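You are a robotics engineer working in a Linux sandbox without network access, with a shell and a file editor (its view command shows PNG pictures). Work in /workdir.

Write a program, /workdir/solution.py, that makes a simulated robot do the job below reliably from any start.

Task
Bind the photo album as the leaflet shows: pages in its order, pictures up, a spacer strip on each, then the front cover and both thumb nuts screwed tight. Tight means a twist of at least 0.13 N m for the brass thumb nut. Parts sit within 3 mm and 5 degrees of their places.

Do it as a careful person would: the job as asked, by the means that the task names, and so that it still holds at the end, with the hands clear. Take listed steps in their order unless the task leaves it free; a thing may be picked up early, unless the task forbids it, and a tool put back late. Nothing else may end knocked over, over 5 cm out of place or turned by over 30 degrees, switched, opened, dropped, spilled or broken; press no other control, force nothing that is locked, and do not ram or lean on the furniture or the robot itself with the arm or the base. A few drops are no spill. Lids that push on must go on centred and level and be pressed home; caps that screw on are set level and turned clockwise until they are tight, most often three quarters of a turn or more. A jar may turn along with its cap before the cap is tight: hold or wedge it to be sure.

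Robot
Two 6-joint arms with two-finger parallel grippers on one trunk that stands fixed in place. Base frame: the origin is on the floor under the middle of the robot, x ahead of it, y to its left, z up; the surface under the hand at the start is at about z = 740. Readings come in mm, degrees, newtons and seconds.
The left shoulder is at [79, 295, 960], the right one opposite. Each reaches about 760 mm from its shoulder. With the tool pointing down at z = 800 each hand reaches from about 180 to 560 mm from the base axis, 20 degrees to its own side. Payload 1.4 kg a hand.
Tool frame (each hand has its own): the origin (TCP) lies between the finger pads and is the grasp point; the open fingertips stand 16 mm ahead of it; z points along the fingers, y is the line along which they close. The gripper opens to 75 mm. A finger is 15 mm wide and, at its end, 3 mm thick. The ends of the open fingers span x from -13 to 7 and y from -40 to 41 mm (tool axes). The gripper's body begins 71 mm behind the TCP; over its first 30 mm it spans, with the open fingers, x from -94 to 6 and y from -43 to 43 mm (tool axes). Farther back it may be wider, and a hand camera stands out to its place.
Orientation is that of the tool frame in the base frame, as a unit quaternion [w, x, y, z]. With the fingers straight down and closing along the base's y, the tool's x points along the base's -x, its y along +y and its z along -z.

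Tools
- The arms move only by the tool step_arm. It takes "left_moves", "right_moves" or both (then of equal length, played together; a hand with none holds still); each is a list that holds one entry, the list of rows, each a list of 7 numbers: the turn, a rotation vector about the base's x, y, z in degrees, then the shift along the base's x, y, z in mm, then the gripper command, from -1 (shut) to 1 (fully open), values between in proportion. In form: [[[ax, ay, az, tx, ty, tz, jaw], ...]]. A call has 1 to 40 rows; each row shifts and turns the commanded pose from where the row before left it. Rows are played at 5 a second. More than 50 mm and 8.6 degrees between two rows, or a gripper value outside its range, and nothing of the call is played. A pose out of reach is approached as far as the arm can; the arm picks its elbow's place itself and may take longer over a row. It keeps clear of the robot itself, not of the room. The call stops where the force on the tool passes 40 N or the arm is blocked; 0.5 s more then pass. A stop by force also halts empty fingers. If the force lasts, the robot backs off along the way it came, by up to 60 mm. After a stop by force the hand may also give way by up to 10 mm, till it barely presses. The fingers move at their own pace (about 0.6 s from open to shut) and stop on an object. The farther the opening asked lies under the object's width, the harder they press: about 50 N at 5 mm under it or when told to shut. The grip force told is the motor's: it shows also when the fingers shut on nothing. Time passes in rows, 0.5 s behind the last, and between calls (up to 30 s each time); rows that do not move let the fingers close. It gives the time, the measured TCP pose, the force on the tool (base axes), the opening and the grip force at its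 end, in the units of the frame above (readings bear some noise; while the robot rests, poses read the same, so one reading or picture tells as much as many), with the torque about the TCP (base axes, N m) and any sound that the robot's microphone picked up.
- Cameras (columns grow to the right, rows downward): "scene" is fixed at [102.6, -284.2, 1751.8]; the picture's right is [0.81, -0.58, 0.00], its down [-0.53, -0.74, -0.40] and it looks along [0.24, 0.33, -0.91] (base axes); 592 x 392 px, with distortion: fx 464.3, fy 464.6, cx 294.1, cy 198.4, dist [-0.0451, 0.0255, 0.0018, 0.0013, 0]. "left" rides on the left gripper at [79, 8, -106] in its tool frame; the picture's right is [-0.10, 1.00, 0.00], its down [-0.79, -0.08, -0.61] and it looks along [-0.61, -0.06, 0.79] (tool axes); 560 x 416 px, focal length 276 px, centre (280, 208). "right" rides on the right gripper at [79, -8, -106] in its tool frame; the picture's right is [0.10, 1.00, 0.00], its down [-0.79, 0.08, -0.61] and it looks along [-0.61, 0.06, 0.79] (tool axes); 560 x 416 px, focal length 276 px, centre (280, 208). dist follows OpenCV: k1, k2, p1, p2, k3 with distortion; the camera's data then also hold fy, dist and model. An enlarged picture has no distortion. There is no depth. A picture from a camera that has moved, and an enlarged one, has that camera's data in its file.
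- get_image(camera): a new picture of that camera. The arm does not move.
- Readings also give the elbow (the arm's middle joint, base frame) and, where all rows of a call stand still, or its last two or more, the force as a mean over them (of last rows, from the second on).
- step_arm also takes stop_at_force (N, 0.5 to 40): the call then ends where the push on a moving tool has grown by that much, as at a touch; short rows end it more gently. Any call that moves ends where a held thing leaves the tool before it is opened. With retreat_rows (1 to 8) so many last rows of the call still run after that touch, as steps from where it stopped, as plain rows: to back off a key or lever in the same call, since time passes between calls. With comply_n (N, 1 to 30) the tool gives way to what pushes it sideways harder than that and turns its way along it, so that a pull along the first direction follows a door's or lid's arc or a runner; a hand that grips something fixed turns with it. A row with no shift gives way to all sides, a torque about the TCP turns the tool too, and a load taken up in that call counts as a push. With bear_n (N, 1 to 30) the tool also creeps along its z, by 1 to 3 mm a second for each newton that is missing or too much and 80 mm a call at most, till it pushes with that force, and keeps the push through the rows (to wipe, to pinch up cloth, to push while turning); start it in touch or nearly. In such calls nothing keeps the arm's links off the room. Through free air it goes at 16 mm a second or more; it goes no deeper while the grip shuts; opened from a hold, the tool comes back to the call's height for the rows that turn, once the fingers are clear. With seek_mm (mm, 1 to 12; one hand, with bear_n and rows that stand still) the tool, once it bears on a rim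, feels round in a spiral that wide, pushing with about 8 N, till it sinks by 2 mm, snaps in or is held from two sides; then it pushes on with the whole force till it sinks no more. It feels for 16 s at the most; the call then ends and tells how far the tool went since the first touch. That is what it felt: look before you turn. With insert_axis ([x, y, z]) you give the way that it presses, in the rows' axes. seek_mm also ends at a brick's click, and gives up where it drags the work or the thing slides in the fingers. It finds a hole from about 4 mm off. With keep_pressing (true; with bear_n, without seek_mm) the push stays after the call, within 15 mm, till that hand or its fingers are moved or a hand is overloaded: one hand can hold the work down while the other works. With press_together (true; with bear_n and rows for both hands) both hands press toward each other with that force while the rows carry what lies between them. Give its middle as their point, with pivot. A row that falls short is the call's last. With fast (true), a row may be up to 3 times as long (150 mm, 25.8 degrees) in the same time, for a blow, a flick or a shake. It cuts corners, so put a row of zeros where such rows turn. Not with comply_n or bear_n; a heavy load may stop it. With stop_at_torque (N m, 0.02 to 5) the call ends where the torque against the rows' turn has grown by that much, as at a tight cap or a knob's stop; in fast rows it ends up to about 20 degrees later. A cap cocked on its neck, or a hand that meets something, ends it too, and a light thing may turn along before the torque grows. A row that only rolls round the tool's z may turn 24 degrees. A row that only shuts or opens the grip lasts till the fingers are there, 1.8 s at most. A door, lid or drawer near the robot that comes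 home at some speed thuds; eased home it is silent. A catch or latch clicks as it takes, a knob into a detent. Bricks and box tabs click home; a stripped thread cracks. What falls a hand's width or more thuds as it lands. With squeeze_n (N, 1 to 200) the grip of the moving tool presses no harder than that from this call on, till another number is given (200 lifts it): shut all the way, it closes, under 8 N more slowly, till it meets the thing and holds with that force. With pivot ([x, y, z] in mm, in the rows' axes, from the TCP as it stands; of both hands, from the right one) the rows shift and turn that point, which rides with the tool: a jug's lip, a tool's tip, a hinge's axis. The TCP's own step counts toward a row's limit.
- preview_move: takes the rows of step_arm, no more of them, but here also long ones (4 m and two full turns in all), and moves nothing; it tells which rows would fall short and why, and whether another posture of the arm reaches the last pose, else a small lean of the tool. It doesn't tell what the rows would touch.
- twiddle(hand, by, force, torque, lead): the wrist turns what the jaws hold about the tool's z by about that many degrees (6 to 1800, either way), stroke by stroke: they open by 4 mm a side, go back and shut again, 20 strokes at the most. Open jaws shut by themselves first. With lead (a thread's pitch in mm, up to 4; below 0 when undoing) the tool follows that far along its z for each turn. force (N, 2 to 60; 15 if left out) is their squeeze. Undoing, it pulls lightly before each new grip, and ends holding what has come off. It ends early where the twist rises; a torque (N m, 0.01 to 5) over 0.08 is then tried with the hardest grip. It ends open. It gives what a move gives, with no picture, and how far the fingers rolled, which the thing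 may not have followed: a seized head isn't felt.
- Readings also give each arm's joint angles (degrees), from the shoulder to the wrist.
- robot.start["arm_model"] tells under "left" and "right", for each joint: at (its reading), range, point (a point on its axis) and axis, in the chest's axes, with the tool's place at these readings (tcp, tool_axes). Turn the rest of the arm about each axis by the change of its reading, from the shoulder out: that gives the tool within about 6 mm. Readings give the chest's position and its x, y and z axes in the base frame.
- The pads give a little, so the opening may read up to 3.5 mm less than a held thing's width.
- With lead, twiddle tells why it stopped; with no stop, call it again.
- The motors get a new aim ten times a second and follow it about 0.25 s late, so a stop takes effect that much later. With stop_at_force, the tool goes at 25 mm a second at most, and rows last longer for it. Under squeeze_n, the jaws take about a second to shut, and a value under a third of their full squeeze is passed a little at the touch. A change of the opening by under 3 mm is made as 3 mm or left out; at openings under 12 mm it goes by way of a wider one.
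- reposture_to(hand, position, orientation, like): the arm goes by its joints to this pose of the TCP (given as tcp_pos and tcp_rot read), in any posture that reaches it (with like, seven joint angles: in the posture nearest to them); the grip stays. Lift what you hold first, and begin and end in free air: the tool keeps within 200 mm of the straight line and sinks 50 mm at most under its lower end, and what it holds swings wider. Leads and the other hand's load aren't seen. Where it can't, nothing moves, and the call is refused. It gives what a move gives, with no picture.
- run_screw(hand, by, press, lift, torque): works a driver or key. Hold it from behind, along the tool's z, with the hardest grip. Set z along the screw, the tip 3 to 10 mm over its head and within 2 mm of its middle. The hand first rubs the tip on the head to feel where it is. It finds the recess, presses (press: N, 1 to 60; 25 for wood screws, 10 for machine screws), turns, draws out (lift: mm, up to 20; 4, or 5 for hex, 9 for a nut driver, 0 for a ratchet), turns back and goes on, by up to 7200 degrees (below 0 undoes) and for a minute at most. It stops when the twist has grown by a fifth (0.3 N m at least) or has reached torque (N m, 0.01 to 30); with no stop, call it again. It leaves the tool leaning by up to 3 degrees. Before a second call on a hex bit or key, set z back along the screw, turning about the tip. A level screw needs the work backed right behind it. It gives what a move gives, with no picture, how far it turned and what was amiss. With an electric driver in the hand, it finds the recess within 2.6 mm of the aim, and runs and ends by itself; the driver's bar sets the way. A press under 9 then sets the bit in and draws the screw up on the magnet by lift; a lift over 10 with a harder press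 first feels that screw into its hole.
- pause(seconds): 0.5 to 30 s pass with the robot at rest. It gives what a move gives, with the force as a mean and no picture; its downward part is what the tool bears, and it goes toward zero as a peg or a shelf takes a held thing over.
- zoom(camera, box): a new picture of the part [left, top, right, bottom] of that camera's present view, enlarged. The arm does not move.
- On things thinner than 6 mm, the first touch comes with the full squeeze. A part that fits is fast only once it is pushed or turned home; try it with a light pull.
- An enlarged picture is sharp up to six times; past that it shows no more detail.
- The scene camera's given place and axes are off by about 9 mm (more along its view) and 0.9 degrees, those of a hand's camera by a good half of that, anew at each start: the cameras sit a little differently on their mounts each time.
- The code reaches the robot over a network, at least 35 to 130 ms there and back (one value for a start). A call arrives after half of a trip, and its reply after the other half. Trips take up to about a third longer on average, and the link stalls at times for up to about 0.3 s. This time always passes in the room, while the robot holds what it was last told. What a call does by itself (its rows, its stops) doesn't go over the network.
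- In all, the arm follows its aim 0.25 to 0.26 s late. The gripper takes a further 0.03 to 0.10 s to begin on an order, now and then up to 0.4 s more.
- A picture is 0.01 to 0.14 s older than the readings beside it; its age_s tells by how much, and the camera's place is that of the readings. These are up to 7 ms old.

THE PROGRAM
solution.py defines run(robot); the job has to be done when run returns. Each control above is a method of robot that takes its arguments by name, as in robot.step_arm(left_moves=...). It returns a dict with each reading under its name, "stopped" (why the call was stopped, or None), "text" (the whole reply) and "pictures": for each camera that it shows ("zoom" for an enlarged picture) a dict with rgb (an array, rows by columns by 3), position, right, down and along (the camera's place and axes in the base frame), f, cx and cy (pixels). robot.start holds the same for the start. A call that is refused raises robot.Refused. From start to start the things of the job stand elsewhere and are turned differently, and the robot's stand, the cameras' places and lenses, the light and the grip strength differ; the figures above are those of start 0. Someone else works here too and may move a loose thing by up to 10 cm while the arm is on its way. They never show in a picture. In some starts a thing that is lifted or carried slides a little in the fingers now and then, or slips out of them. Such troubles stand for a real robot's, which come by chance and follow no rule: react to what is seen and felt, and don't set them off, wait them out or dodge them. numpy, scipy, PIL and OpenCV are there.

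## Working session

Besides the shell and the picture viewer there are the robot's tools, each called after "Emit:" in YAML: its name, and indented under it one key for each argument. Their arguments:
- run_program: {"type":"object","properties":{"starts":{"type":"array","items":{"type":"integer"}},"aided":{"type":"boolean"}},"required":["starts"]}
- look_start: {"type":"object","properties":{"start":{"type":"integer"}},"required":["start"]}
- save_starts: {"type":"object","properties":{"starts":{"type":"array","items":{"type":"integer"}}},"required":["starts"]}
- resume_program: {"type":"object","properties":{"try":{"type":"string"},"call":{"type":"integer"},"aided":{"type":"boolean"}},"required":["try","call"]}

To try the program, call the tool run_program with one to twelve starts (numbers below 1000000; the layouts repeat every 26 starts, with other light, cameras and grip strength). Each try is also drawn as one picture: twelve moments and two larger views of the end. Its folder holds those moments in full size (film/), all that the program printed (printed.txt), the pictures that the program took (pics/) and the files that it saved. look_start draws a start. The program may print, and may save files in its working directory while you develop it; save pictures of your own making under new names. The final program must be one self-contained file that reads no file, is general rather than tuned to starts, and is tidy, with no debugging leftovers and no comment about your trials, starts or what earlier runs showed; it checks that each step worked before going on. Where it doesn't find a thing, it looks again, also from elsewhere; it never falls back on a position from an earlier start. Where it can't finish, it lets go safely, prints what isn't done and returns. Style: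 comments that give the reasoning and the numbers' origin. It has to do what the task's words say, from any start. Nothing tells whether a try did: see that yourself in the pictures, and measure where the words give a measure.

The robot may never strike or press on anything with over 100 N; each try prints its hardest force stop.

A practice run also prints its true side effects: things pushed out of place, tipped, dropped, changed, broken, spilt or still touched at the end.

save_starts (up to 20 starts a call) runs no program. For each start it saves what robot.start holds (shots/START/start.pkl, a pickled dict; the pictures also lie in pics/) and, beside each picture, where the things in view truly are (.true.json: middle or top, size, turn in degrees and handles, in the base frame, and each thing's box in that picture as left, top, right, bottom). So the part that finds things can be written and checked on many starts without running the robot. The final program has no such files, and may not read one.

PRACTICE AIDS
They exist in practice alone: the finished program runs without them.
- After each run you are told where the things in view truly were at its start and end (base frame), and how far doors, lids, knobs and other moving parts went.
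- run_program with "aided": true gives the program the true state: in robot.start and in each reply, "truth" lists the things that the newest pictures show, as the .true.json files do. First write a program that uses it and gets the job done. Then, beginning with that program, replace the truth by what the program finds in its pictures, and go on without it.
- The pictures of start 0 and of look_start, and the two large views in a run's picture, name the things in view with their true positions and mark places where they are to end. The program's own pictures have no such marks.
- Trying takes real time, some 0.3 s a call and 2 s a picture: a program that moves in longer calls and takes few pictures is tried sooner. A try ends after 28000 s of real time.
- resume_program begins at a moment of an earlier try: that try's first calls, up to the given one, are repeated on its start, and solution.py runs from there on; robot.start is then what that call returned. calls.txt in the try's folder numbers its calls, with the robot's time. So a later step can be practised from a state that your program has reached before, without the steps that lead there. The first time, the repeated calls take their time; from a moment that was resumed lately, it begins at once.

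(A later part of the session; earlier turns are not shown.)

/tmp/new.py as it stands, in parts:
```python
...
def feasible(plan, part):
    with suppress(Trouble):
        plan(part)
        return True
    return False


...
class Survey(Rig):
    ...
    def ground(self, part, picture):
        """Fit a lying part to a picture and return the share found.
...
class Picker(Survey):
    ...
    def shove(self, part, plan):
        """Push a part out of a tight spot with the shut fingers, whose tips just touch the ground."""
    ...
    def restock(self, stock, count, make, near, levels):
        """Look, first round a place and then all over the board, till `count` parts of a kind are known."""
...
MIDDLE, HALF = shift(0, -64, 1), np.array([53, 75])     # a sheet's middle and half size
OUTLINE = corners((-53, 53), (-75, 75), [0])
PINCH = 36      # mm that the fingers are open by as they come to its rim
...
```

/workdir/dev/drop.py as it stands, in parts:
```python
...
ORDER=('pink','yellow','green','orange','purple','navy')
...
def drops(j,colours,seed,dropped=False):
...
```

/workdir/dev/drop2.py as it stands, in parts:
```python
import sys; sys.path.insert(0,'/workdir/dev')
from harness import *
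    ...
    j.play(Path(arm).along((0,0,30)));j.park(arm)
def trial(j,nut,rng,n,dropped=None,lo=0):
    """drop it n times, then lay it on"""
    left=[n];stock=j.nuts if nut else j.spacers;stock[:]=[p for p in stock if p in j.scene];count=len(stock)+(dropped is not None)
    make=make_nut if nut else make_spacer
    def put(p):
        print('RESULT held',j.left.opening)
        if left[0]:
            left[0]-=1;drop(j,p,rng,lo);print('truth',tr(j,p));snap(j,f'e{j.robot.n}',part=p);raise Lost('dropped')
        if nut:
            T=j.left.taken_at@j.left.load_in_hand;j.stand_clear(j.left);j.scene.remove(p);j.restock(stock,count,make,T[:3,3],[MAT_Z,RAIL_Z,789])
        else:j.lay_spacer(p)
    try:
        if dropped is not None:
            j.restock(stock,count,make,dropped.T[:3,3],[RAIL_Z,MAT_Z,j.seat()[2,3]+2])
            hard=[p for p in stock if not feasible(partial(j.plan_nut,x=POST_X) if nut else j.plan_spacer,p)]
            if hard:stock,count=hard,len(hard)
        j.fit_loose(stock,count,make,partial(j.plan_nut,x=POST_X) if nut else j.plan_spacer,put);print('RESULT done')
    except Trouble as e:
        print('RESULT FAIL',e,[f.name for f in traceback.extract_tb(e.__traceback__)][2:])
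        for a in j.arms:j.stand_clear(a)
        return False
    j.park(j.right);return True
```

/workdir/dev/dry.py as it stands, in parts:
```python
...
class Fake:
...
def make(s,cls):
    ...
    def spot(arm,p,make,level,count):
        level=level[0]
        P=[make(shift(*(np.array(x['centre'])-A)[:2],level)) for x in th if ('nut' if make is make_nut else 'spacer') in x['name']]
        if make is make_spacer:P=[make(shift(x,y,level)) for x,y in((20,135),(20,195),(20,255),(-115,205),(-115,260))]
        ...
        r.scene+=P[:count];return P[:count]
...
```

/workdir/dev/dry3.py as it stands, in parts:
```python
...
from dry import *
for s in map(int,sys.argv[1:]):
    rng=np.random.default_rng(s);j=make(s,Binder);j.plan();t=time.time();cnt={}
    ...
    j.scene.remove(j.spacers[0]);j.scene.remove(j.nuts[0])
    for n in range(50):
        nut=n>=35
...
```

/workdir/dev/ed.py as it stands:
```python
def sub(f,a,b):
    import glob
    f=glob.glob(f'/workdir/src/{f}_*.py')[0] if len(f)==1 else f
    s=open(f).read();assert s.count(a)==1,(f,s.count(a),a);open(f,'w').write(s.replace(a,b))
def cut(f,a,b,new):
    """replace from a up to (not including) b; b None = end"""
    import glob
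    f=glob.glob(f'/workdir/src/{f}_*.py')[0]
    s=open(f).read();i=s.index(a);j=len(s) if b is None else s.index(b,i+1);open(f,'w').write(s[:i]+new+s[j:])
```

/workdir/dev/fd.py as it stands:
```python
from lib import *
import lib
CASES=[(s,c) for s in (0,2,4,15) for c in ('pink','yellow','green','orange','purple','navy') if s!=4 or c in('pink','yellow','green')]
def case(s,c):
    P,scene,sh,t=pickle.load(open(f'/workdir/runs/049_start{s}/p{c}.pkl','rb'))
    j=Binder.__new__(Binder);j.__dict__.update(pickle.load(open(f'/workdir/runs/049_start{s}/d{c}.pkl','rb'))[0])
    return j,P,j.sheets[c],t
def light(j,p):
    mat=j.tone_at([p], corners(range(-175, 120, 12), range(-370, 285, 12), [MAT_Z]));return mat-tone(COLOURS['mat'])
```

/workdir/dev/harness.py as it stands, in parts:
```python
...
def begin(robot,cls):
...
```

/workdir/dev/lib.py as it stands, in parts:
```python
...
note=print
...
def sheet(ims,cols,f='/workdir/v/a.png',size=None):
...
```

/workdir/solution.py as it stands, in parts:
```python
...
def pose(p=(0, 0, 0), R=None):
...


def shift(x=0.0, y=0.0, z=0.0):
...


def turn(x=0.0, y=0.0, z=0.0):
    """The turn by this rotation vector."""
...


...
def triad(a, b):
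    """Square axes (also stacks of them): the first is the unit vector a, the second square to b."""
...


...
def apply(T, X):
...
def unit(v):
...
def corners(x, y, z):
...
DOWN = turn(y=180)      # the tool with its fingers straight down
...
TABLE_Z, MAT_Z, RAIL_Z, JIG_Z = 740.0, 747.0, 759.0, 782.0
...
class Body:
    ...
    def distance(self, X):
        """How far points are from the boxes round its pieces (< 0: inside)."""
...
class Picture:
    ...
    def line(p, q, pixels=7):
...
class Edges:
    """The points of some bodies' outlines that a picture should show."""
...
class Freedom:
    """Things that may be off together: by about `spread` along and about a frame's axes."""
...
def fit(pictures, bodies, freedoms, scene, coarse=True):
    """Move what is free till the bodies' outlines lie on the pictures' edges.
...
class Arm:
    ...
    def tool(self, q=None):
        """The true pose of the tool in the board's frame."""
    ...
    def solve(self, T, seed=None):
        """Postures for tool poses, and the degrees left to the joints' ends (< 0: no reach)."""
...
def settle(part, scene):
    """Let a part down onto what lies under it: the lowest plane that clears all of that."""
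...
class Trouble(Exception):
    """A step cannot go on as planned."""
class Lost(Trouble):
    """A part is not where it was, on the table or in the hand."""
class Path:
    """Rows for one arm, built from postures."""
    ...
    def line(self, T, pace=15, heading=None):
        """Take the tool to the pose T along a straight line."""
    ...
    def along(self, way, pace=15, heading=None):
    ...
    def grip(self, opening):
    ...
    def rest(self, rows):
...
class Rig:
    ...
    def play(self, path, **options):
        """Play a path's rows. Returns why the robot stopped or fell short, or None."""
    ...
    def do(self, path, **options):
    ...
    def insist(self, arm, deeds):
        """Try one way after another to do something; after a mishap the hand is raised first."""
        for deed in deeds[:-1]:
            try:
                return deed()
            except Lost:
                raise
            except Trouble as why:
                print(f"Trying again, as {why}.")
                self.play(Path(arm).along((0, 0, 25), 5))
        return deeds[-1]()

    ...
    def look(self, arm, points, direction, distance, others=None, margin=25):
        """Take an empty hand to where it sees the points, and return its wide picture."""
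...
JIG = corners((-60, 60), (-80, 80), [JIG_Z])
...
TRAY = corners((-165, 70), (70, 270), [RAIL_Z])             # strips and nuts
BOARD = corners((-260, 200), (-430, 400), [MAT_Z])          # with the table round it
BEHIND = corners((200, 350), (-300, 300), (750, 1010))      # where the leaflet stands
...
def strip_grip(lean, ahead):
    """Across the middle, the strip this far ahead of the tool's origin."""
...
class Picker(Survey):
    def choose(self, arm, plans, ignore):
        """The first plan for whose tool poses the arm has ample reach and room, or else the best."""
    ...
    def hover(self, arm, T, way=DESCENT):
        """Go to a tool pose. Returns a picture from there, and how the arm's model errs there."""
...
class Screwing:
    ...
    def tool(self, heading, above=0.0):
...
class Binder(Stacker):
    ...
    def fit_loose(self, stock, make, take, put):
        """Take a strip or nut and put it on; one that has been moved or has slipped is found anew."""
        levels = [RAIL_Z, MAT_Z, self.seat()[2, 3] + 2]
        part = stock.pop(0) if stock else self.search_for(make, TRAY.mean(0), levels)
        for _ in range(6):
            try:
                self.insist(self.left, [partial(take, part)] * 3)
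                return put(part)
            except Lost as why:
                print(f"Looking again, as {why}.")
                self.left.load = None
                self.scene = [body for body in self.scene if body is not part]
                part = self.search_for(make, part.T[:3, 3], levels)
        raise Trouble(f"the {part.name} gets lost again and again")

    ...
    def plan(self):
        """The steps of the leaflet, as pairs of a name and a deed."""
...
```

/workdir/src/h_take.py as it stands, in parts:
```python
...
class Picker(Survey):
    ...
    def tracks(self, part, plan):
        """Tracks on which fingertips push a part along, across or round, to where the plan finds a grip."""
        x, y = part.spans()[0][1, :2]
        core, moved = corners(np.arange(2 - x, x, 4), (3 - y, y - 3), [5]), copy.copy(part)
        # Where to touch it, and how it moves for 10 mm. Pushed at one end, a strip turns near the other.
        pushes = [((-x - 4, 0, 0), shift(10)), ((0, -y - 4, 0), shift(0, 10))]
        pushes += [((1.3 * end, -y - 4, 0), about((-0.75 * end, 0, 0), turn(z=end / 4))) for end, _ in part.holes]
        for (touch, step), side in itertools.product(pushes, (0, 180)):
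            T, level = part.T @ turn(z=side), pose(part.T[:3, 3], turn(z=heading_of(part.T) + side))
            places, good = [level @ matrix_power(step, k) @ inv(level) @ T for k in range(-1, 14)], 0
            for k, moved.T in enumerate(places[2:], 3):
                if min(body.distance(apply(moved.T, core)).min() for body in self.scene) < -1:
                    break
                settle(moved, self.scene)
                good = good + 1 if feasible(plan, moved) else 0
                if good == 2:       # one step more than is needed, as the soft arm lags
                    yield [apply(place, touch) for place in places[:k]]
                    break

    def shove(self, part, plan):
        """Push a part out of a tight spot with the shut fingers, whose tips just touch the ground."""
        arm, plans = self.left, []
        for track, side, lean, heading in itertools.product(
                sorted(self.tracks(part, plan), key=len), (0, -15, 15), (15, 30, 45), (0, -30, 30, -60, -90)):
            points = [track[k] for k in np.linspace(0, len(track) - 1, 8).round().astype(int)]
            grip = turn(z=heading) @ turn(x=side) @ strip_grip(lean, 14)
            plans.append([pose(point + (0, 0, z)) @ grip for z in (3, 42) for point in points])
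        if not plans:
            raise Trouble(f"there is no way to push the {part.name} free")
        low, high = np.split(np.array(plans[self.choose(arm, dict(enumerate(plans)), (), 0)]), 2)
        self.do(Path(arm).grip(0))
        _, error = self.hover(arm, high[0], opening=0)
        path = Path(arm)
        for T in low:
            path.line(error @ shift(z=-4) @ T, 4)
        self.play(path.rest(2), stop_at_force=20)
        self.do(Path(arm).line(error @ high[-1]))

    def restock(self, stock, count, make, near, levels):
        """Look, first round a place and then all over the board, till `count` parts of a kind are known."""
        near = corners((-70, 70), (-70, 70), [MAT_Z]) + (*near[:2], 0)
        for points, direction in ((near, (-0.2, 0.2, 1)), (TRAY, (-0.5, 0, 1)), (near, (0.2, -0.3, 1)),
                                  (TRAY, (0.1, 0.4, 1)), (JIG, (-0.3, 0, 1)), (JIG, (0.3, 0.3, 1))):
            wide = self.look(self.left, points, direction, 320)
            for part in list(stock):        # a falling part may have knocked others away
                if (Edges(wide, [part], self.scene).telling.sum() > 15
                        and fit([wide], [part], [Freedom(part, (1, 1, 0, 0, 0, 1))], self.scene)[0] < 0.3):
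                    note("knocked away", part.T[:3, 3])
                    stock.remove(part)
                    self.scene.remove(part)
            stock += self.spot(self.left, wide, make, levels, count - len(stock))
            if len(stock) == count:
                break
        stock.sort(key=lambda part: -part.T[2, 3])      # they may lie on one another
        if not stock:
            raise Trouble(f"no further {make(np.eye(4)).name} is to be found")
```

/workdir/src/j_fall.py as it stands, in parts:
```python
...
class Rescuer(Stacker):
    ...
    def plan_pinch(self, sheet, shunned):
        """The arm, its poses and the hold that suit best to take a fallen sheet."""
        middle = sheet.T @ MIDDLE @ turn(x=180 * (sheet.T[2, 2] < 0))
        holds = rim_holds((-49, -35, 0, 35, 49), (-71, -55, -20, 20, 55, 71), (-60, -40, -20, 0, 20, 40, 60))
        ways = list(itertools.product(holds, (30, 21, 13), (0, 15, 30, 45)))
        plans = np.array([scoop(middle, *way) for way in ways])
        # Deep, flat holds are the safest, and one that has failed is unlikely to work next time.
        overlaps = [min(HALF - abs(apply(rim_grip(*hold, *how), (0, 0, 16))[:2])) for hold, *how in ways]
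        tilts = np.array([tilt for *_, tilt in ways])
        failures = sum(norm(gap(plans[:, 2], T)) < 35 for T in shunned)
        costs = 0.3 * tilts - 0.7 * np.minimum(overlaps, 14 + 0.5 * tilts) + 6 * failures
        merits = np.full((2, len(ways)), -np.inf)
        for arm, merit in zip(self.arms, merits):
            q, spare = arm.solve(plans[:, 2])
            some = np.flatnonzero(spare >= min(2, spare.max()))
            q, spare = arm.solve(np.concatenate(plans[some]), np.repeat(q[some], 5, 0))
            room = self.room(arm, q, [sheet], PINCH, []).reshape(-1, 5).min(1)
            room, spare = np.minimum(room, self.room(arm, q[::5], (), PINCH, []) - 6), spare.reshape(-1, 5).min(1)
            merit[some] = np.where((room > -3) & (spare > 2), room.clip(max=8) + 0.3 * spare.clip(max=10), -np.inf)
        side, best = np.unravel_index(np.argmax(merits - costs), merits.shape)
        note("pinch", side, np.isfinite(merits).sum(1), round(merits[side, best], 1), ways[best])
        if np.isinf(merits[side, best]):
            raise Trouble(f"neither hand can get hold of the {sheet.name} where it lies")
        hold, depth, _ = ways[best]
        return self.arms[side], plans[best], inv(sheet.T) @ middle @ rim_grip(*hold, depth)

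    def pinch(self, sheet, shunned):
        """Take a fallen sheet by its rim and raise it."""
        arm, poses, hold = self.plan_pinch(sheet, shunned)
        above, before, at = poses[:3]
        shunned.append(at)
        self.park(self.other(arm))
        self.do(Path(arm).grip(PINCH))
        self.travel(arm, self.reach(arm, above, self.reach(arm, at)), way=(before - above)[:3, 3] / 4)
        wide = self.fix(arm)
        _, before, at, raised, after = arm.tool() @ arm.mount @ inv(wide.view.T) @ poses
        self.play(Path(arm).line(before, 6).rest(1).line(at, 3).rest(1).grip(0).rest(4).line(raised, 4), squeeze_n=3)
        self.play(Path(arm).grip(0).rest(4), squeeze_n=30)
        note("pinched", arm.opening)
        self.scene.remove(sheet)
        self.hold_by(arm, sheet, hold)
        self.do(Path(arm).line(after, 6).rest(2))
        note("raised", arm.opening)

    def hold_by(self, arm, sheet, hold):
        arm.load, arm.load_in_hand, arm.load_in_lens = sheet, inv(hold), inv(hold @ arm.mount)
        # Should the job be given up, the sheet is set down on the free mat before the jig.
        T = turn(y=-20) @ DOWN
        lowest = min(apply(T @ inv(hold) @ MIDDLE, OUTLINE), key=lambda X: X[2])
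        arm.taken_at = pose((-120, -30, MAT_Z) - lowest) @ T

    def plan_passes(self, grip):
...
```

View /workdir/v/a.png

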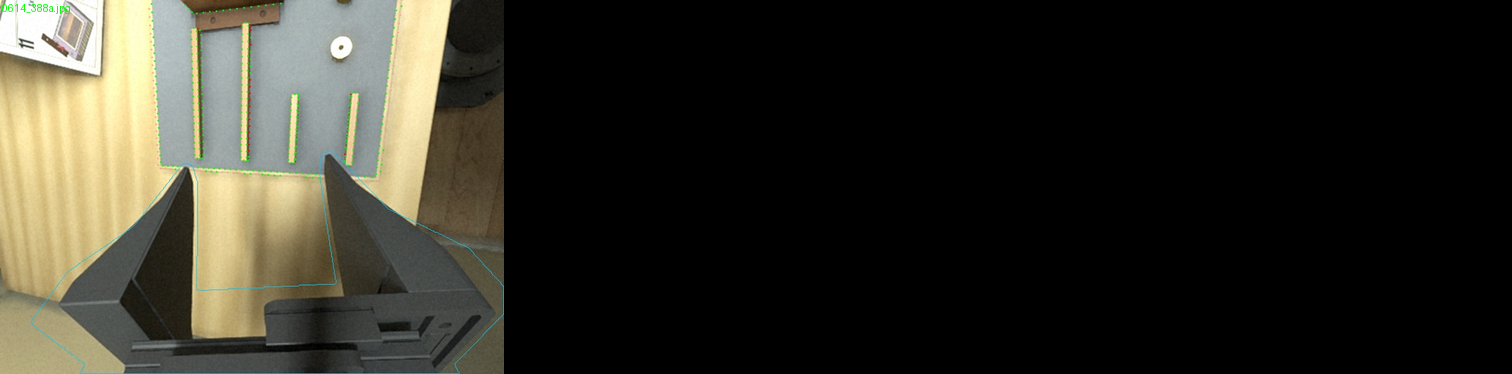

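```bash
cd /workdir; grep -hE "^(pinched|raised)" runs/063*/log.txt runs/057*/log.txt | tr '\n' ' '; cat > /tmp/e.py <<'EOF'
import sys; sys.path.insert(0,'/workdir/dev')
from ed import *
cut('h','    def restock(',None,'''    def restock(self, stock, count, make, near, levels):
        """Look, first round a place and then all over the board, till `count` parts of a kind are known."""
        near, doubted = corners((-70, 70), (-70, 70), [MAT_Z]) + (*near[:2], 0), list(stock)
        for points, direction in ((near, (-0.2, 0.2, 1)), (TRAY, (-0.5, 0, 1)), (GUTTER, (0, 0.05, 1)),
                                  (near, (0.2, -0.3, 1)), (TRAY, (0.1, 0.4, 1)), (JIG, (-0.3, 0, 1)),
                                  (GUTTER, (-0.5, 0.1, 1)), (JIG, (0.3, 0.3, 1)), (GUTTER, (0, 0.4, 1))):
            wide = self.look(self.left, points, direction, 320)
            # A falling part may have knocked others away.
            for part in [part for part in doubted if Edges(wide, [part], self.scene).telling.sum() > 15]:
                doubted.remove(part)
                if fit([wide], [part], [Freedom(part, (1, 1, 0, 0, 0, 1))], self.scene)[0] < 0.3:
                    note("knocked away", part.T[:3, 3])
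                    stock.remove(part)
                    self.scene.remove(part)
            stock += self.spot(self.left, wide, make, levels, count - len(stock))
            if len(stock) == count:
                break
        stock.sort(key=lambda part: -part.T[2, 3])      # they may lie on one another
        if not stock:
            raise Trouble(f"no further {make(np.eye(4)).name} is to be found")
''')
sub('g','''BOARD = corners(''','''GUTTER = corners((-70, 70), (70, 120), [MAT_Z])             # between jig and rails
BOARD = corners(''')
sub('j','(30, 21, 13), (0, 15, 30, 45)','(30, 21, 13, 8), (0, 15, 30, 45)')
sub('j','''            room = self.room(arm, q, [sheet], PINCH, []).reshape(-1, 5).min(1)
            room, spare = np.minimum(room, self.room(arm, q[::5], (), PINCH, []) - 6), spare.reshape(-1, 5).min(1)
''','''            # Room all the way, clear of this sheet at first, and nothing else between the shutting fingers.
            room = np.min([self.room(arm, q, [sheet], PINCH, []).reshape(-1, 5).min(1),
                           self.room(arm, q[::5], (), PINCH, []) - 6,
                           *(self.room(arm, q[2::5], [sheet], opening, []) - 2 for opening in (22, 8))], 0)
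            spare = spare.reshape(-1, 5).min(1)
''')
sub('j','''        note("pinched", arm.opening)
        self.scene.remove(sheet)
        self.hold_by(arm, sheet, hold)
        self.do(Path(arm).line(after, 6).rest(2))
''','''        note("pinched", arm.opening)
        if arm.opening > 7:         # a page is 4.6 mm thick with its photo
            self.play(Path(arm).line(at, 4).grip(PINCH).rest(3).line(before, 4).line(above))
            raise Lost(f"the fingers have caught more than the {sheet.name}")
        self.scene.remove(sheet)
        self.hold_by(arm, sheet, hold)
        # From between other sheets it is drawn on till it is free; else it would drag the board along.
        ends = np.array([pose(more * unit((after - raised)[:3, 3])) @ after for more in range(0, 181, 20)])
        q, spare = arm.solve(ends, arm.aim)
        free = np.where(np.minimum.accumulate(spare) > 0, self.room(arm, q, opening=5), -99)
        note("free", free.round())
        self.do(Path(arm).line(ends[np.minimum(free, 15).argmax()], 6).rest(2))
''')
sub('j','''        _, before, at, raised, after = arm.tool()''','''        above, before, at, raised, after = arm.tool()''')
sub('j','''        T = turn(y=-20) @ DOWN
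        lowest = min(apply(T @ inv(hold) @ MIDDLE, OUTLINE), key=lambda X: X[2])
        arm.taken_at = pose((-120, -30, MAT_Z) - lowest) @ T
''','''        tools = [turn(z=heading) @ turn(y=-lean) @ DOWN for heading in (0, -30, 30) for lean in (5, 20, 35, 50)]
        lowest = [min(apply(T @ inv(hold) @ MIDDLE, OUTLINE), key=lambda X: X[2]) for T in tools]
        tools = np.array([pose((-120, -30, MAT_Z) - corner) @ T for corner, T in zip(lowest, tools)])
        arm.taken_at = tools[np.minimum(*(arm.solve(shift(z=z) @ tools)[1] for z in (0, 45))).argmax()]
''')
# a load that starts in touch must not pass through thin things
sub('/workdir/dev/drop2.py','''    def put(p):
''','''    if hard_first:
        def rs(st,*a,**k):
            Picker.restock(j,st,*a,**k);H=[p for p in st if not feasible(j.plan_spacer,p)]
            print('STOCK',len(st),len(H))
            while H and rs.n<3:
                rs.n+=1;p=H[0];st.remove(p);j.scene.remove(p);j.shove(p,j.plan_spacer);Picker.restock(j,st,a[0],a[1],p.T[:3,3],**k);H=[p for p in st if not feasible(j.plan_spacer,p)];print('STOCK',len(st),len(H))
            st.sort(key=lambda p:-abs(p.T[2,3]-759))
        rs.n=0;Binder.restock=lambda s,*a,**k:rs(*a,**k)
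    def put(p):
''')
sub('/workdir/dev/drop2.py','dropped=None,lo=0):','dropped=None,lo=0,hard_first=False):')
EOF
python /tmp/e.py; cat > dev/drops3_run.py <<'EOF'
import sys; sys.path.insert(0,'/workdir/dev')
from drop import *
import drop2
@guarded
def run(robot):
    j=begin(robot,Binder);j.plan();seed=int(abs(robot.start['right_tcp_pos'][0])*10);rng=np.random.default_rng(seed)
    def spacer(s):
        print('== strip',j.robot.n)
        if not drop2.trial(j,False,rng,1,lo=0.8,hard_first=True):raise Trouble('strip')
    Binder.fit_spacer=spacer
    drops(j,ORDER[:1],seed)
EOF
cat > /tmp/t6.py <<'EOF'
import sys; sys.path.insert(0,'/workdir/dev')
from dry import *
import traceback
lib.note=lambda *a,**k:print('   ',*a) if a[0] in('pinch','free') else None
n=unit([-0.12,-0.89,0.43]);R=triad(n,(0,0,1))[:,[1,2,0]]
for s,T in ((6,shift(17,-18,787)@turn(z=-4)),(3,pose((-12.5,-224,832.5),R))):
    if str(s)!=sys.argv[1]:continue
    j=make(s,Binder);j.plan();sh=j.sheets['pink'];sh.T=T@inv(MIDDLE);t=time.time()
    try:a,p,h=j.plan_pinch(sh,[]);j.scene.remove(sh);j.hold_by(a,sh,h);print(a.solve(shift(z=45)@a.taken_at)[1])
    except Trouble as e:print(e)
    print(time.time()-t)
EOF
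(python /tmp/t6.py 6; python /tmp/t6.py 3) > /tmp/a.txt 2>&1 & (cd dev; timeout 100 python dry2.py 0 | cut -c1-100); wait; cat /tmp/a.txt; cp dev/drops3_run.py solution.py
```

```text
pinched 8.2 raised 5.1 pinched 1.3 raised 1.3 pinched 0.0 pinched 4.2 raised 4.2 pinched 3.9 raised 3.9 pinched 1.6 raised 1.6 pinched 4.2 raised 3.9 pinched 7.7 raised 5.2 pinched 7.9 raised 6.1 pinched 0.5 pinched 32.8 raised 32.8 pinched 1.4 raised 1.1 pinched 3.8 raised 3.8 0 0 pink [  33. -284.  804.] [-0.01  0.72  0.69]
    holds 121 120
    pinch 0 [0 0] -inf ((-49, 75, 180, 0), 30, 0)
  FAIL neither hand can get hold of the pink page where it lies ['rescue', 'pinch', 'plan_pinch']
    t 23
    pinch 0 [0 0] -inf ((-49, 75, 180, 0), 30, 0)
neither hand can get hold of the pink page where it lies
8.03544569015503
    pinch 0 [12 54] 6.0 ((35, -75, 20, 180), 30, 0)
27.439950404714885
3.650322675704956
```

```bash
cd /workdir; python - <<'EOF'
import sys; sys.path.insert(0,'/workdir/dev')
from ed import *
sub('j','opening, []) - 2 for opening in (22, 8))','opening, []) for opening in (22, 8))')
EOF
(python /tmp/t6.py 6; python /tmp/t6.py 3) > /tmp/a.txt 2>&1 & (cd dev; timeout 100 python dry2.py 0 | cut -c1-100); wait; cat /tmp/a.txt
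```

```text
0 0 pink [  33. -284.  804.] [-0.01  0.72  0.69]
    holds 121 120
    pinch 0 [0 0] -inf ((-49, 75, 180, 0), 30, 0)
  FAIL neither hand can get hold of the pink page where it lies ['rescue', 'pinch', 'plan_pinch']
    t 23
    pinch 0 [0 0] -inf ((-49, 75, 180, 0), 30, 0)
neither hand can get hold of the pink page where it lies
7.545516014099121
    pinch 0 [18 66] 8.0 ((35, -75, 20, 180), 30, 0)
27.439950404714885
4.036334753036499
```

Emit:
run_program:
  starts: [3,19,25,12,13]
  aided: true

```text
start 3: the program ran to its end; ended at 372 s after 120 calls; force stops 0; side effects: none; picture: runs/064_start3/film.png
truly, at the start (base frame, mm): pink album page middle [480.0, -165.0, 826.0], turned 90.0 degrees; brown spacer strip middle [455.0, 350.0, 760.0], turned -90.0 degrees; yellow album page middle [330.0, -96.0, 826.0], turned 90.0 degrees; brown spacer strip middle [455.0, 290.0, 760.0], turned -90.0 degrees; green album page middle [480.0, -235.0, 826.0], turned 90.0 degrees; brown spacer strip middle [455.0, 230.0, 760.0], turned -90.0 degrees; orange album page middle [480.0, -95.0, 826.0], turned 90.0 degrees; brown spacer strip middle [320.0, 355.0, 760.0], turned -90.0 degrees; purple album page middle [330.0, -166.0, 826.0], turned 90.0 degrees; brown spacer strip middle [320.0, 300.0, 760.0], turned -90.0 degrees; album front cover middle [330.0, -240.0, 826.0], turned -49.0 degrees; brass thumb nut middle [305.0, 235.0, 752.0], turned 90.0 degrees; brass thumb nut middle [318.0, 161.0, 752.0], turned -103.0 degrees; album back cover middle [435.0, 95.0, 802.0], turned -90.0 degrees; bookbinding project board middle [405.0, 50.0, 762.0], turned -90.0 degrees; folded red t-shirt middle [451.0, -687.0, 775.0],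 turned -89.0 degrees
truly, at the end (base frame, mm): pink album page middle [216.0, -167.0, 745.0], turned -113.0 degrees; yellow album page middle [330.0, -95.0, 826.0], turned 90.0 degrees; green album page middle [479.0, -237.0, 826.0], turned 90.0 degrees; brown spacer strip middle [455.0, 230.0, 760.0], turned -90.0 degrees; orange album page middle [480.0, -95.0, 826.0], turned 90.0 degrees; brown spacer strip middle [320.0, 355.0, 760.0], turned -90.0 degrees; purple album page middle [330.0, -165.0, 826.0], turned 90.0 degrees; brown spacer strip middle [320.0, 300.0, 760.0], turned -90.0 degrees; album front cover middle [330.0, -240.0, 826.0], turned -46.0 degrees; brass thumb nut middle [305.0, 235.0, 752.0], turned 90.0 degrees; brass thumb nut middle [318.0, 161.0, 752.0], turned -103.0 degrees; folded red t-shirt middle [451.0, -687.0, 775.0], turned -89.0 degrees; keepsake box middle [415.0, -685.0, 755.0], turned -90.0 degrees; folded green t-shirt middle [458.0, -686.0, 754.0], turned -91.0 degrees; toy cube middle [277.0, -785.0, 761.0], turned -78.0 degrees

start 19: the program ran to its end; ended at 168 s after 72 calls; force stops 0; side effects: none; picture: runs/064_start19/film.png
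truly, at the start (base frame, mm): pink album page middle [530.0, -115.0, 826.0], turned 90.0 degrees; brown spacer strip middle [505.0, 400.0, 760.0], turned -90.0 degrees; yellow album page middle [380.0, -46.0, 826.0], turned 90.0 degrees; brown spacer strip middle [505.0, 340.0, 760.0], turned -90.0 degrees; green album page middle [530.0, -185.0, 826.0], turned 90.0 degrees; brown spacer strip middle [505.0, 280.0, 760.0], turned -90.0 degrees; orange album page middle [530.0, -45.0, 826.0], turned 90.0 degrees; brown spacer strip middle [370.0, 405.0, 760.0], turned -90.0 degrees; purple album page middle [380.0, -116.0, 826.0], turned 90.0 degrees; brown spacer strip middle [370.0, 350.0, 760.0], turned -90.0 degrees; album front cover middle [380.0, -190.0, 826.0], turned -50.0 degrees; brass thumb nut middle [355.0, 285.0, 752.0], turned 90.0 degrees; brass thumb nut middle [355.0, 225.0, 752.0], turned 90.0 degrees; album back cover middle [485.0, 145.0, 802.0], turned -90.0 degrees; bookbinding project board middle [455.0, 100.0, 762.0], turned -90.0 degrees; keepsake box middle [465.0, -635.0, 755.0], turned -90.0 degrees
truly, at the end (base frame, mm): pink album page middle [524.0, -126.0, 791.0], turned -90.0 degrees; brown spacer strip middle [505.0, 400.0, 760.0], turned -90.0 degrees; yellow album page middle [380.0, -45.0, 826.0], turned 90.0 degrees; brown spacer strip middle [505.0, 340.0, 760.0], turned -90.0 degrees; green album page middle [530.0, -192.0, 826.0], turned -90.0 degrees; brown spacer strip middle [505.0, 280.0, 760.0], turned -90.0 degrees; orange album page middle [530.0, -45.0, 826.0], turned 90.0 degrees; brown spacer strip middle [370.0, 405.0, 760.0], turned -90.0 degrees; purple album page middle [380.0, -115.0, 826.0],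 turned 90.0 degrees; brown spacer strip middle [370.0, 350.0, 760.0], turned -90.0 degrees; album front cover middle [380.0, -190.0, 826.0], turned -38.0 degrees; brass thumb nut middle [355.0, 285.0, 752.0], turned 90.0 degrees; brass thumb nut middle [355.0, 225.0, 752.0], turned 90.0 degrees; folded red t-shirt middle [501.0, -637.0, 775.0], turned -89.0 degrees; keepsake box middle [465.0, -635.0, 755.0], turned -90.0 degrees; folded green t-shirt middle [508.0, -636.0, 754.0], turned -91.0 degrees

start 25: the program ran to its end; ended at 1125 s after 432 calls; force stops 0; side effects: none; picture: runs/064_start25/film.png
truly, at the start (base frame, mm): pink album page middle [580.0, -165.0, 826.0], turned 90.0 degrees; brown spacer strip middle [555.0, 350.0, 760.0], turned -90.0 degrees; yellow album page middle [430.0, -96.0, 826.0], turned 90.0 degrees; brown spacer strip middle [555.0, 290.0, 760.0], turned -90.0 degrees; green album page middle [580.0, -235.0, 826.0], turned 90.0 degrees; brown spacer strip middle [555.0, 230.0, 760.0], turned -90.0 degrees; orange album page middle [580.0, -95.0, 826.0], turned 90.0 degrees; brown spacer strip middle [420.0, 355.0, 760.0], turned -90.0 degrees; purple album page middle [430.0, -166.0, 826.0], turned 90.0 degrees; brown spacer strip middle [420.0, 300.0, 760.0], turned -90.0 degrees; album front cover middle [430.0, -240.0, 826.0], turned -50.0 degrees; brass thumb nut middle [405.0, 235.0, 752.0], turned 90.0 degrees; brass thumb nut middle [405.0, 175.0, 752.0], turned 90.0 degrees; keepsake box middle [515.0, -685.0, 755.0], turned -90.0 degrees; folded red t-shirt middle [551.0, -687.0, 775.0], turned -89.0 degrees; toy cube middle [377.0, -785.0, 761.0], turned -78.0 degrees
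truly, at the end (base frame, mm): pink album page middle [536.0, 95.0, 787.0], turned -90.0 degrees; brown spacer strip middle [629.0, 188.0, 748.0], turned 90.0 degrees; yellow album page middle [431.0, -96.0, 826.0], turned 90.0 degrees; brown spacer strip middle [557.0, 290.0, 760.0], turned -90.0 degrees; green album page middle [581.0, -236.0, 826.0], turned 90.0 degrees; brown spacer strip middle [556.0, 230.0, 760.0], turned -90.0 degrees; orange album page middle [581.0, -96.0, 826.0], turned 90.0 degrees; brown spacer strip middle [422.0, 355.0, 760.0], turned -90.0 degrees; purple album page middle [431.0, -166.0, 826.0], turned 90.0 degrees; brown spacer strip middle [422.0, 300.0, 760.0], turned -90.0 degrees; album front cover middle [431.0, -240.0, 826.0], turned -24.0 degrees; brass thumb nut middle [407.0, 235.0, 752.0], turned 90.0 degrees; brass thumb nut middle [406.0, 175.0, 752.0], turned 90.0 degrees; keepsake box middle [515.0, -685.0, 755.0], turned -90.0 degrees; folded red t-shirt middle [551.0, -687.0, 775.0], turned -89.0 degrees

start 12: the program ran to its end; ended at 652 s after 238 calls; force stops 0; side effects: none; picture: runs/064_start12/film.png
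truly, at the start (base frame, mm): pink album page middle [530.0, -215.0, 826.0], turned 90.0 degrees; brown spacer strip middle [505.0, 300.0, 760.0], turned -90.0 degrees; yellow album page middle [380.0, -146.0, 826.0], turned 90.0 degrees; brown spacer strip middle [505.0, 240.0, 760.0], turned -90.0 degrees; green album page middle [530.0, -285.0, 826.0], turned 90.0 degrees; brown spacer strip middle [505.0, 180.0, 760.0], turned -90.0 degrees; orange album page middle [530.0, -145.0, 826.0], turned 90.0 degrees; brown spacer strip middle [370.0, 305.0, 760.0], turned -90.0 degrees; purple album page middle [380.0, -216.0, 826.0], turned 90.0 degrees; brown spacer strip middle [370.0, 250.0, 760.0], turned -90.0 degrees; album front cover middle [380.0, -290.0, 826.0], turned -50.0 degrees; brass thumb nut middle [355.0, 185.0, 752.0], turned 90.0 degrees; brass thumb nut middle [355.0, 125.0, 752.0], turned 90.0 degrees; album back cover middle [485.0, 45.0, 802.0], turned -90.0 degrees; bookbinding project board middle [455.0, 0.0, 762.0], turned -90.0 degrees; keepsake box middle [465.0, -735.0, 755.0], turned -90.0 degrees
truly, at the end (base frame, mm): pink album page middle [535.0, 36.0, 787.0], turned -96.0 degrees; brown spacer strip middle [583.0, 289.0, 760.0], turned -96.0 degrees; yellow album page middle [413.0, -142.0, 826.0], turned 84.0 degrees; brown spacer strip middle [544.0, 100.0, 788.0], turned -96.0 degrees; green album page middle [548.0, -296.0, 826.0], turned 84.0 degrees; brown spacer strip middle [570.0, 170.0, 760.0], turned -96.0 degrees; orange album page middle [562.0, -157.0, 826.0], turned 84.0 degrees; brown spacer strip middle [571.0, 127.0, 748.0], turned -96.0 degrees; purple album page middle [406.0, -211.0, 826.0], turned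 84.0 degrees; brown spacer strip middle [443.0, 253.0, 760.0], turned -96.0 degrees; album front cover middle [398.0, -285.0, 826.0], turned -34.0 degrees; brass thumb nut middle [421.0, 190.0, 752.0], turned 84.0 degrees; brass thumb nut middle [415.0, 130.0, 752.0], turned 84.0 degrees; album back cover middle [536.0, 37.0, 802.0], turned -96.0 degrees; bookbinding project board middle [502.0, -4.0, 762.0], turned -96.0 degrees; photo album leaflet middle [797.0, 9.0, 873.0], turned -86.0 degrees

start 13: the program ran to its end; ended at 567 s after 213 calls; force stops 0; side effects: none; picture: runs/064_start13/film.png
truly, at the start (base frame, mm): pink album page middle [530.0, -266.0, 826.0], turned 90.0 degrees; brown spacer strip middle [505.0, 250.0, 760.0], turned -90.0 degrees; yellow album page middle [380.0, -196.0, 826.0], turned 90.0 degrees; brown spacer strip middle [505.0, 190.0, 760.0], turned -90.0 degrees; green album page middle [530.0, -336.0, 826.0], turned 90.0 degrees; brown spacer strip middle [505.0, 130.0, 760.0], turned -90.0 degrees; orange album page middle [530.0, -196.0, 826.0], turned 90.0 degrees; brown spacer strip middle [370.0, 255.0, 760.0], turned -90.0 degrees; purple album page middle [380.0, -266.0, 826.0], turned 90.0 degrees; brown spacer strip middle [370.0, 200.0, 760.0], turned -90.0 degrees; album front cover middle [380.0, -340.0, 826.0], turned -50.0 degrees; brass thumb nut middle [355.0, 135.0, 752.0], turned 90.0 degrees; brass thumb nut middle [355.0, 75.0, 752.0], turned 90.0 degrees; album back cover middle [485.0, -5.0, 802.0], turned -90.0 degrees; bookbinding project board middle [455.0, -50.0, 762.0], turned -90.0 degrees
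truly, at the end (base frame, mm): pink album page middle [483.0, -6.0, 787.0], turned -91.0 degrees; brown spacer strip middle [505.0, 250.0, 760.0], turned -90.0 degrees; yellow album page middle [380.0, -196.0, 826.0], turned 90.0 degrees; brown spacer strip middle [486.0, 58.0, 788.0], turned -90.0 degrees; green album page middle [530.0, -336.0, 826.0], turned 90.0 degrees; brown spacer strip middle [505.0, 130.0, 760.0], turned -90.0 degrees; orange album page middle [530.0, -196.0, 826.0], turned 90.0 degrees; brown spacer strip middle [484.0, 96.0, 757.0], turned -93.0 degrees; purple album page middle [380.0, -266.0, 826.0], turned 90.0 degrees; brown spacer strip middle [370.0, 200.0, 760.0], turned -90.0 degrees; album front cover middle [380.0, -340.0, 826.0], turned -23.0 degrees; brass thumb nut middle [355.0, 135.0, 752.0], turned 90.0 degrees; brass thumb nut middle [355.0, 75.0, 752.0], turned 90.0 degrees; album back cover middle [485.0, -6.0, 802.0], turned -90.0 degrees; bookbinding project board middle [455.0, -50.0, 762.0], turned -90.0 degrees; photo album leaflet middle [762.0, 71.0, 873.0], turned -96.0 degrees
```

```bash
cd /workdir; cp sol_047.py solution.py; for d in $(ls -d runs/064*); do echo $d; grep -oE "^(== [a-z]+ [0-9]+|SNAP [de].*|pinched.*|free.*|STOCK.*|! board.*|knocked|Trace.*|.*Error.*)|RESULT (ok|FAIL|done).*|Trying.*|Looking again, as [^d].*" $d/log.txt | sed 's/Looking again, as/L:/; s/Trying again, as/T:/' | cut -c1-150 | tr '\n' '|'; echo; done
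```

```text
runs/064_start12
== pink 51|SNAP dpink 59|pinched 0.9|free [16. 12.  7.  1.  1.  4. 13. 16. 15. 13.]|== strip 110|SNAP e123 123|STOCK 5 1|! board slid [-18.72  -2.71   0.98  -0.29   1.2    2.14] 0.8808290155440415|STOCK 5 1|! board slid [-48.53  -1.47   0.7   -0.05   0.04   3.8 ] 0.9032258064516129|STOCK 5 1|STOCK 5 1|RESULT done|RESULT ok pink [[535.0, 36.0, 787.0], -96.0, 0]|
runs/064_start13
== pink 57|SNAP dpink 65|T: no place for the left camera to look from.|pinched 3.5|free [16. 18. 18. 16. 14. 11.  7.  6.  7.  6.]|== strip 135|SNAP e148 148|STOCK 4 0|RESULT done|RESULT ok pink [[483.0, -6.0, 787.0], -91.0, 0]|
runs/064_start19
== pink 51|SNAP dpink 59|RESULT FAIL pink neither hand can get hold of the pink page where it lies ['start_over', 'fit_sheet', 'rescue', 'pinch', 'plan_pinch'] [[524.0, -126.0|
runs/064_start25
== pink 50|SNAP dpink 58|pinched 1.3|free [30. 35. 46. 47. 47. 47. 47. 46. 44. 42.]|== strip 131|SNAP e152 152|STOCK 5 1|STOCK 5 1|STOCK 5 1|STOCK 5 0|L: a finger stands on something beside the spacer strip.|STOCK 5 0|L: a finger stands on something beside the spacer strip.|STOCK 5 0|L: a finger stands on something beside the spacer strip.|STOCK 5 0|L: a finger stands on something beside the spacer strip.|STOCK 5 0|L: a finger stands on something beside the spacer strip.|STOCK 5 0|L: a finger stands on something beside the spacer strip.|STOCK 5 0|L: a finger stands on something beside the spacer strip.|STOCK 5 0|L: a finger stands on something beside the spacer strip.|STOCK 5 0|L: a finger stands on something beside the spacer strip.|STOCK 5 0|RESULT FAIL the spacer strip gets lost again and again []|RESULT FAIL pink strip [] [[536.0, 95.0, 787.0], -90.0, 0]|
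runs/064_start3
== pink 52|SNAP dpink 61|pinched 0.5|free [-37. -30. -23. -17. -10.  -4.  11.  31.  49.  60.]|L: the pink page has left the fingers.|pinched 0.0|free [-12. -99. -99. -99. -99. -99. -99. -99. -99. -99.]|L: the pink page has left the fingers.|RESULT FAIL pink neither hand can get hold of the pink page where it lies ['start_over', 'fit_sheet', 'rescue', 'pinch', 'plan_pinch'] [[216.0, -167.0|
```

```bash
cd /workdir; cmp solution.py sol_047.py; for s in 25 12; do sed -n '/SNAP e1/,$p' runs/064_start$s/log.txt | grep -E "grip miss|^spot.* 0\.[6-9][0-9]?$" | sed 's/  grip miss//g; s/spacer strip/s/' | cut -c1-110 | head -9; done; cat > /tmp/e.py <<'EOF'
import sys; sys.path.insert(0,'/workdir/dev')
from ed import *
sub('h','''                if min(body.distance(apply(moved.T, core)).min() for body in self.scene) < -1:
                    break
                settle(moved, self.scene)
''','''                if min(body.distance(apply(moved.T, core)).min() for body in fixed) < -1:
                    break
                settle(moved, fixed)
''')
sub('h','''        # Where to touch it,''','''        fixed = [body for body in self.scene if body not in self.nuts]      # a loose nut gives way
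        # Where to touch it,''')
cut('h','    def shove(','    def restock(','''    def shove(self, part, plan):
        """Push a part out of a tight spot with the shut fingers, whose tips just touch the ground.

        Toward the robot is best: the leaning fingers then trail and cannot dig in.
        """
        arm, plans = self.left, []
        tracks = sorted(self.tracks(part, plan), key=lambda track: 10 * len(track) + (track[-1] - track[0])[0])
        for track, side, lean, heading in itertools.product(tracks, (0, -20, 20), (15, 30, 45), (0, -40, 40, -90)):
            points = [track[k] for k in np.linspace(0, len(track) - 1, 8).round().astype(int)]
            grip = turn(z=heading) @ turn(x=side) @ strip_grip(lean, 17)
            # Above the track, and on it with room for the arm's error to either side.
            plans.append([pose(point + off) @ grip for off in ((0, 0, 42), (3, 5, 1), (-3, -5, 1)) for point in points])
        if not plans:
            raise Trouble(f"there is no way to push the {part.name} free")
        above = plans[self.choose(arm, dict(enumerate(plans)), (), 0)][:8]
        self.do(Path(arm).grip(0))
        _, error = self.hover(arm, above[0], opening=0)
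        path = Path(arm)
        for T in above:
            path.line(error @ shift(z=-43) @ T, 4)
        self.play(path.rest(2), stop_at_force=7)        # more would slide the whole board
        self.do(Path(arm).along((0, 0, 45)))

''')
EOF
python /tmp/e.py; python - <<'EOF'
import sys; sys.path.insert(0,'/workdir/dev')
from ed import *
sub('h','''        self.do(Path(arm).grip(0))
        _, error''','''        note("shove", above[0][:3, 3], above[-1][:3, 3], above[0][:3, 2], above[0][:3, 1])
        self.do(Path(arm).grip(0))
        _, error''')
EOF
sed -i 's/range(50)/range(3)/; s/^for s in map/lib.note=lambda *a,**k:print(*a) if a[0]=="shove" else None\nfor s in map/' dev/dry3.py; cd dev; python dry3.py 4 21 | cut -c1-170
```

```text
spot s [  6.11  93.34 746.95] 0 0.91
spot s [ 77.82  93.73 747.03] 0 0.96
spot s [ 77.75  93.68 746.95] 0 0.89
spot s [ 92.31  94.02 746.84] 0 0.94
 [ 1.98 -0.72  5.18] [ 1.89 -0.74  5.53] [ 1.92 -0.79  5.23] [ 1.82 -0.81  5.19]Looking again, as a finger sta
spot s [ 92.35  93.11 747.01] 0 0.85
 [-0.75 -1.41  5.52] [-0.28 -1.38  5.09] [-0.34 -1.4   5.16] [ 0.03 -1.43  4.96]Looking again, as a finger sta
spot s [ 92.92  93.6  746.87] 0 0.89
 [ 1.06 -0.61  5.31] [ 1.31 -0.66  5.02] [ 1.31 -0.66  4.91] [ 1.18 -0.67  4.9 ]Looking again, as a finger sta
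spot s [ -4.88  94.92 752.31] 1 0.73
spot s [ -2.56  93.99 747.01] 1 0.92
spot s [ -2.79  94.18 746.98] 1 0.95
spot s [ 25.    94.1  747.13] 0 0.8
 [ 8.87 -1.24 10.8 ] [-5.58 -0.8  -4.94] [-1.2   0.17  0.76]opening s 19.5
shove [ 63.01  95.48 805.6 ] [-36.99  95.48 805.6 ] [ 0.41 -0.09 -0.91] [-0.6   0.72 -0.34]
  spacer strip [  4.  94. 747.] 0 shoved [(10, [90.0, 0.0]), (11, [-100.0, 0.0])] 1.9
shove [ 91.63 101.04 805.6 ] [-28.37 101.04 805.6 ] [ 0.26 -0.33 -0.91] [ 0.    0.94 -0.34]
  spacer strip [ 30.  95. 747.] 0 shoved [(7, [60.0, 0.0]), (13, [-120.0, 0.0])] 1.5
4 {('spacer strip', 'shoved'): 2}
shove [ 63.01  95.48 805.6 ] [-36.99  95.48 805.6 ] [ 0.41 -0.09 -0.91] [-0.6   0.72 -0.34]
  spacer strip [  4.  94. 747.] 0 shoved [(11, [100.0, 0.0]), (11, [-100.0, 0.0])] 2.0
shove [ 89.01  96.18 805.6 ] [-30.99  96.18 805.6 ] [ 0.41 -0.09 -0.91] [-0.6   0.72 -0.34]
  spacer strip [ 30.  95. 747.] 0 shoved [(8, [70.0, 0.0]), (13, [-120.0, 0.0])] 2.0
21 {('spacer strip', 'shoved'): 2}
```

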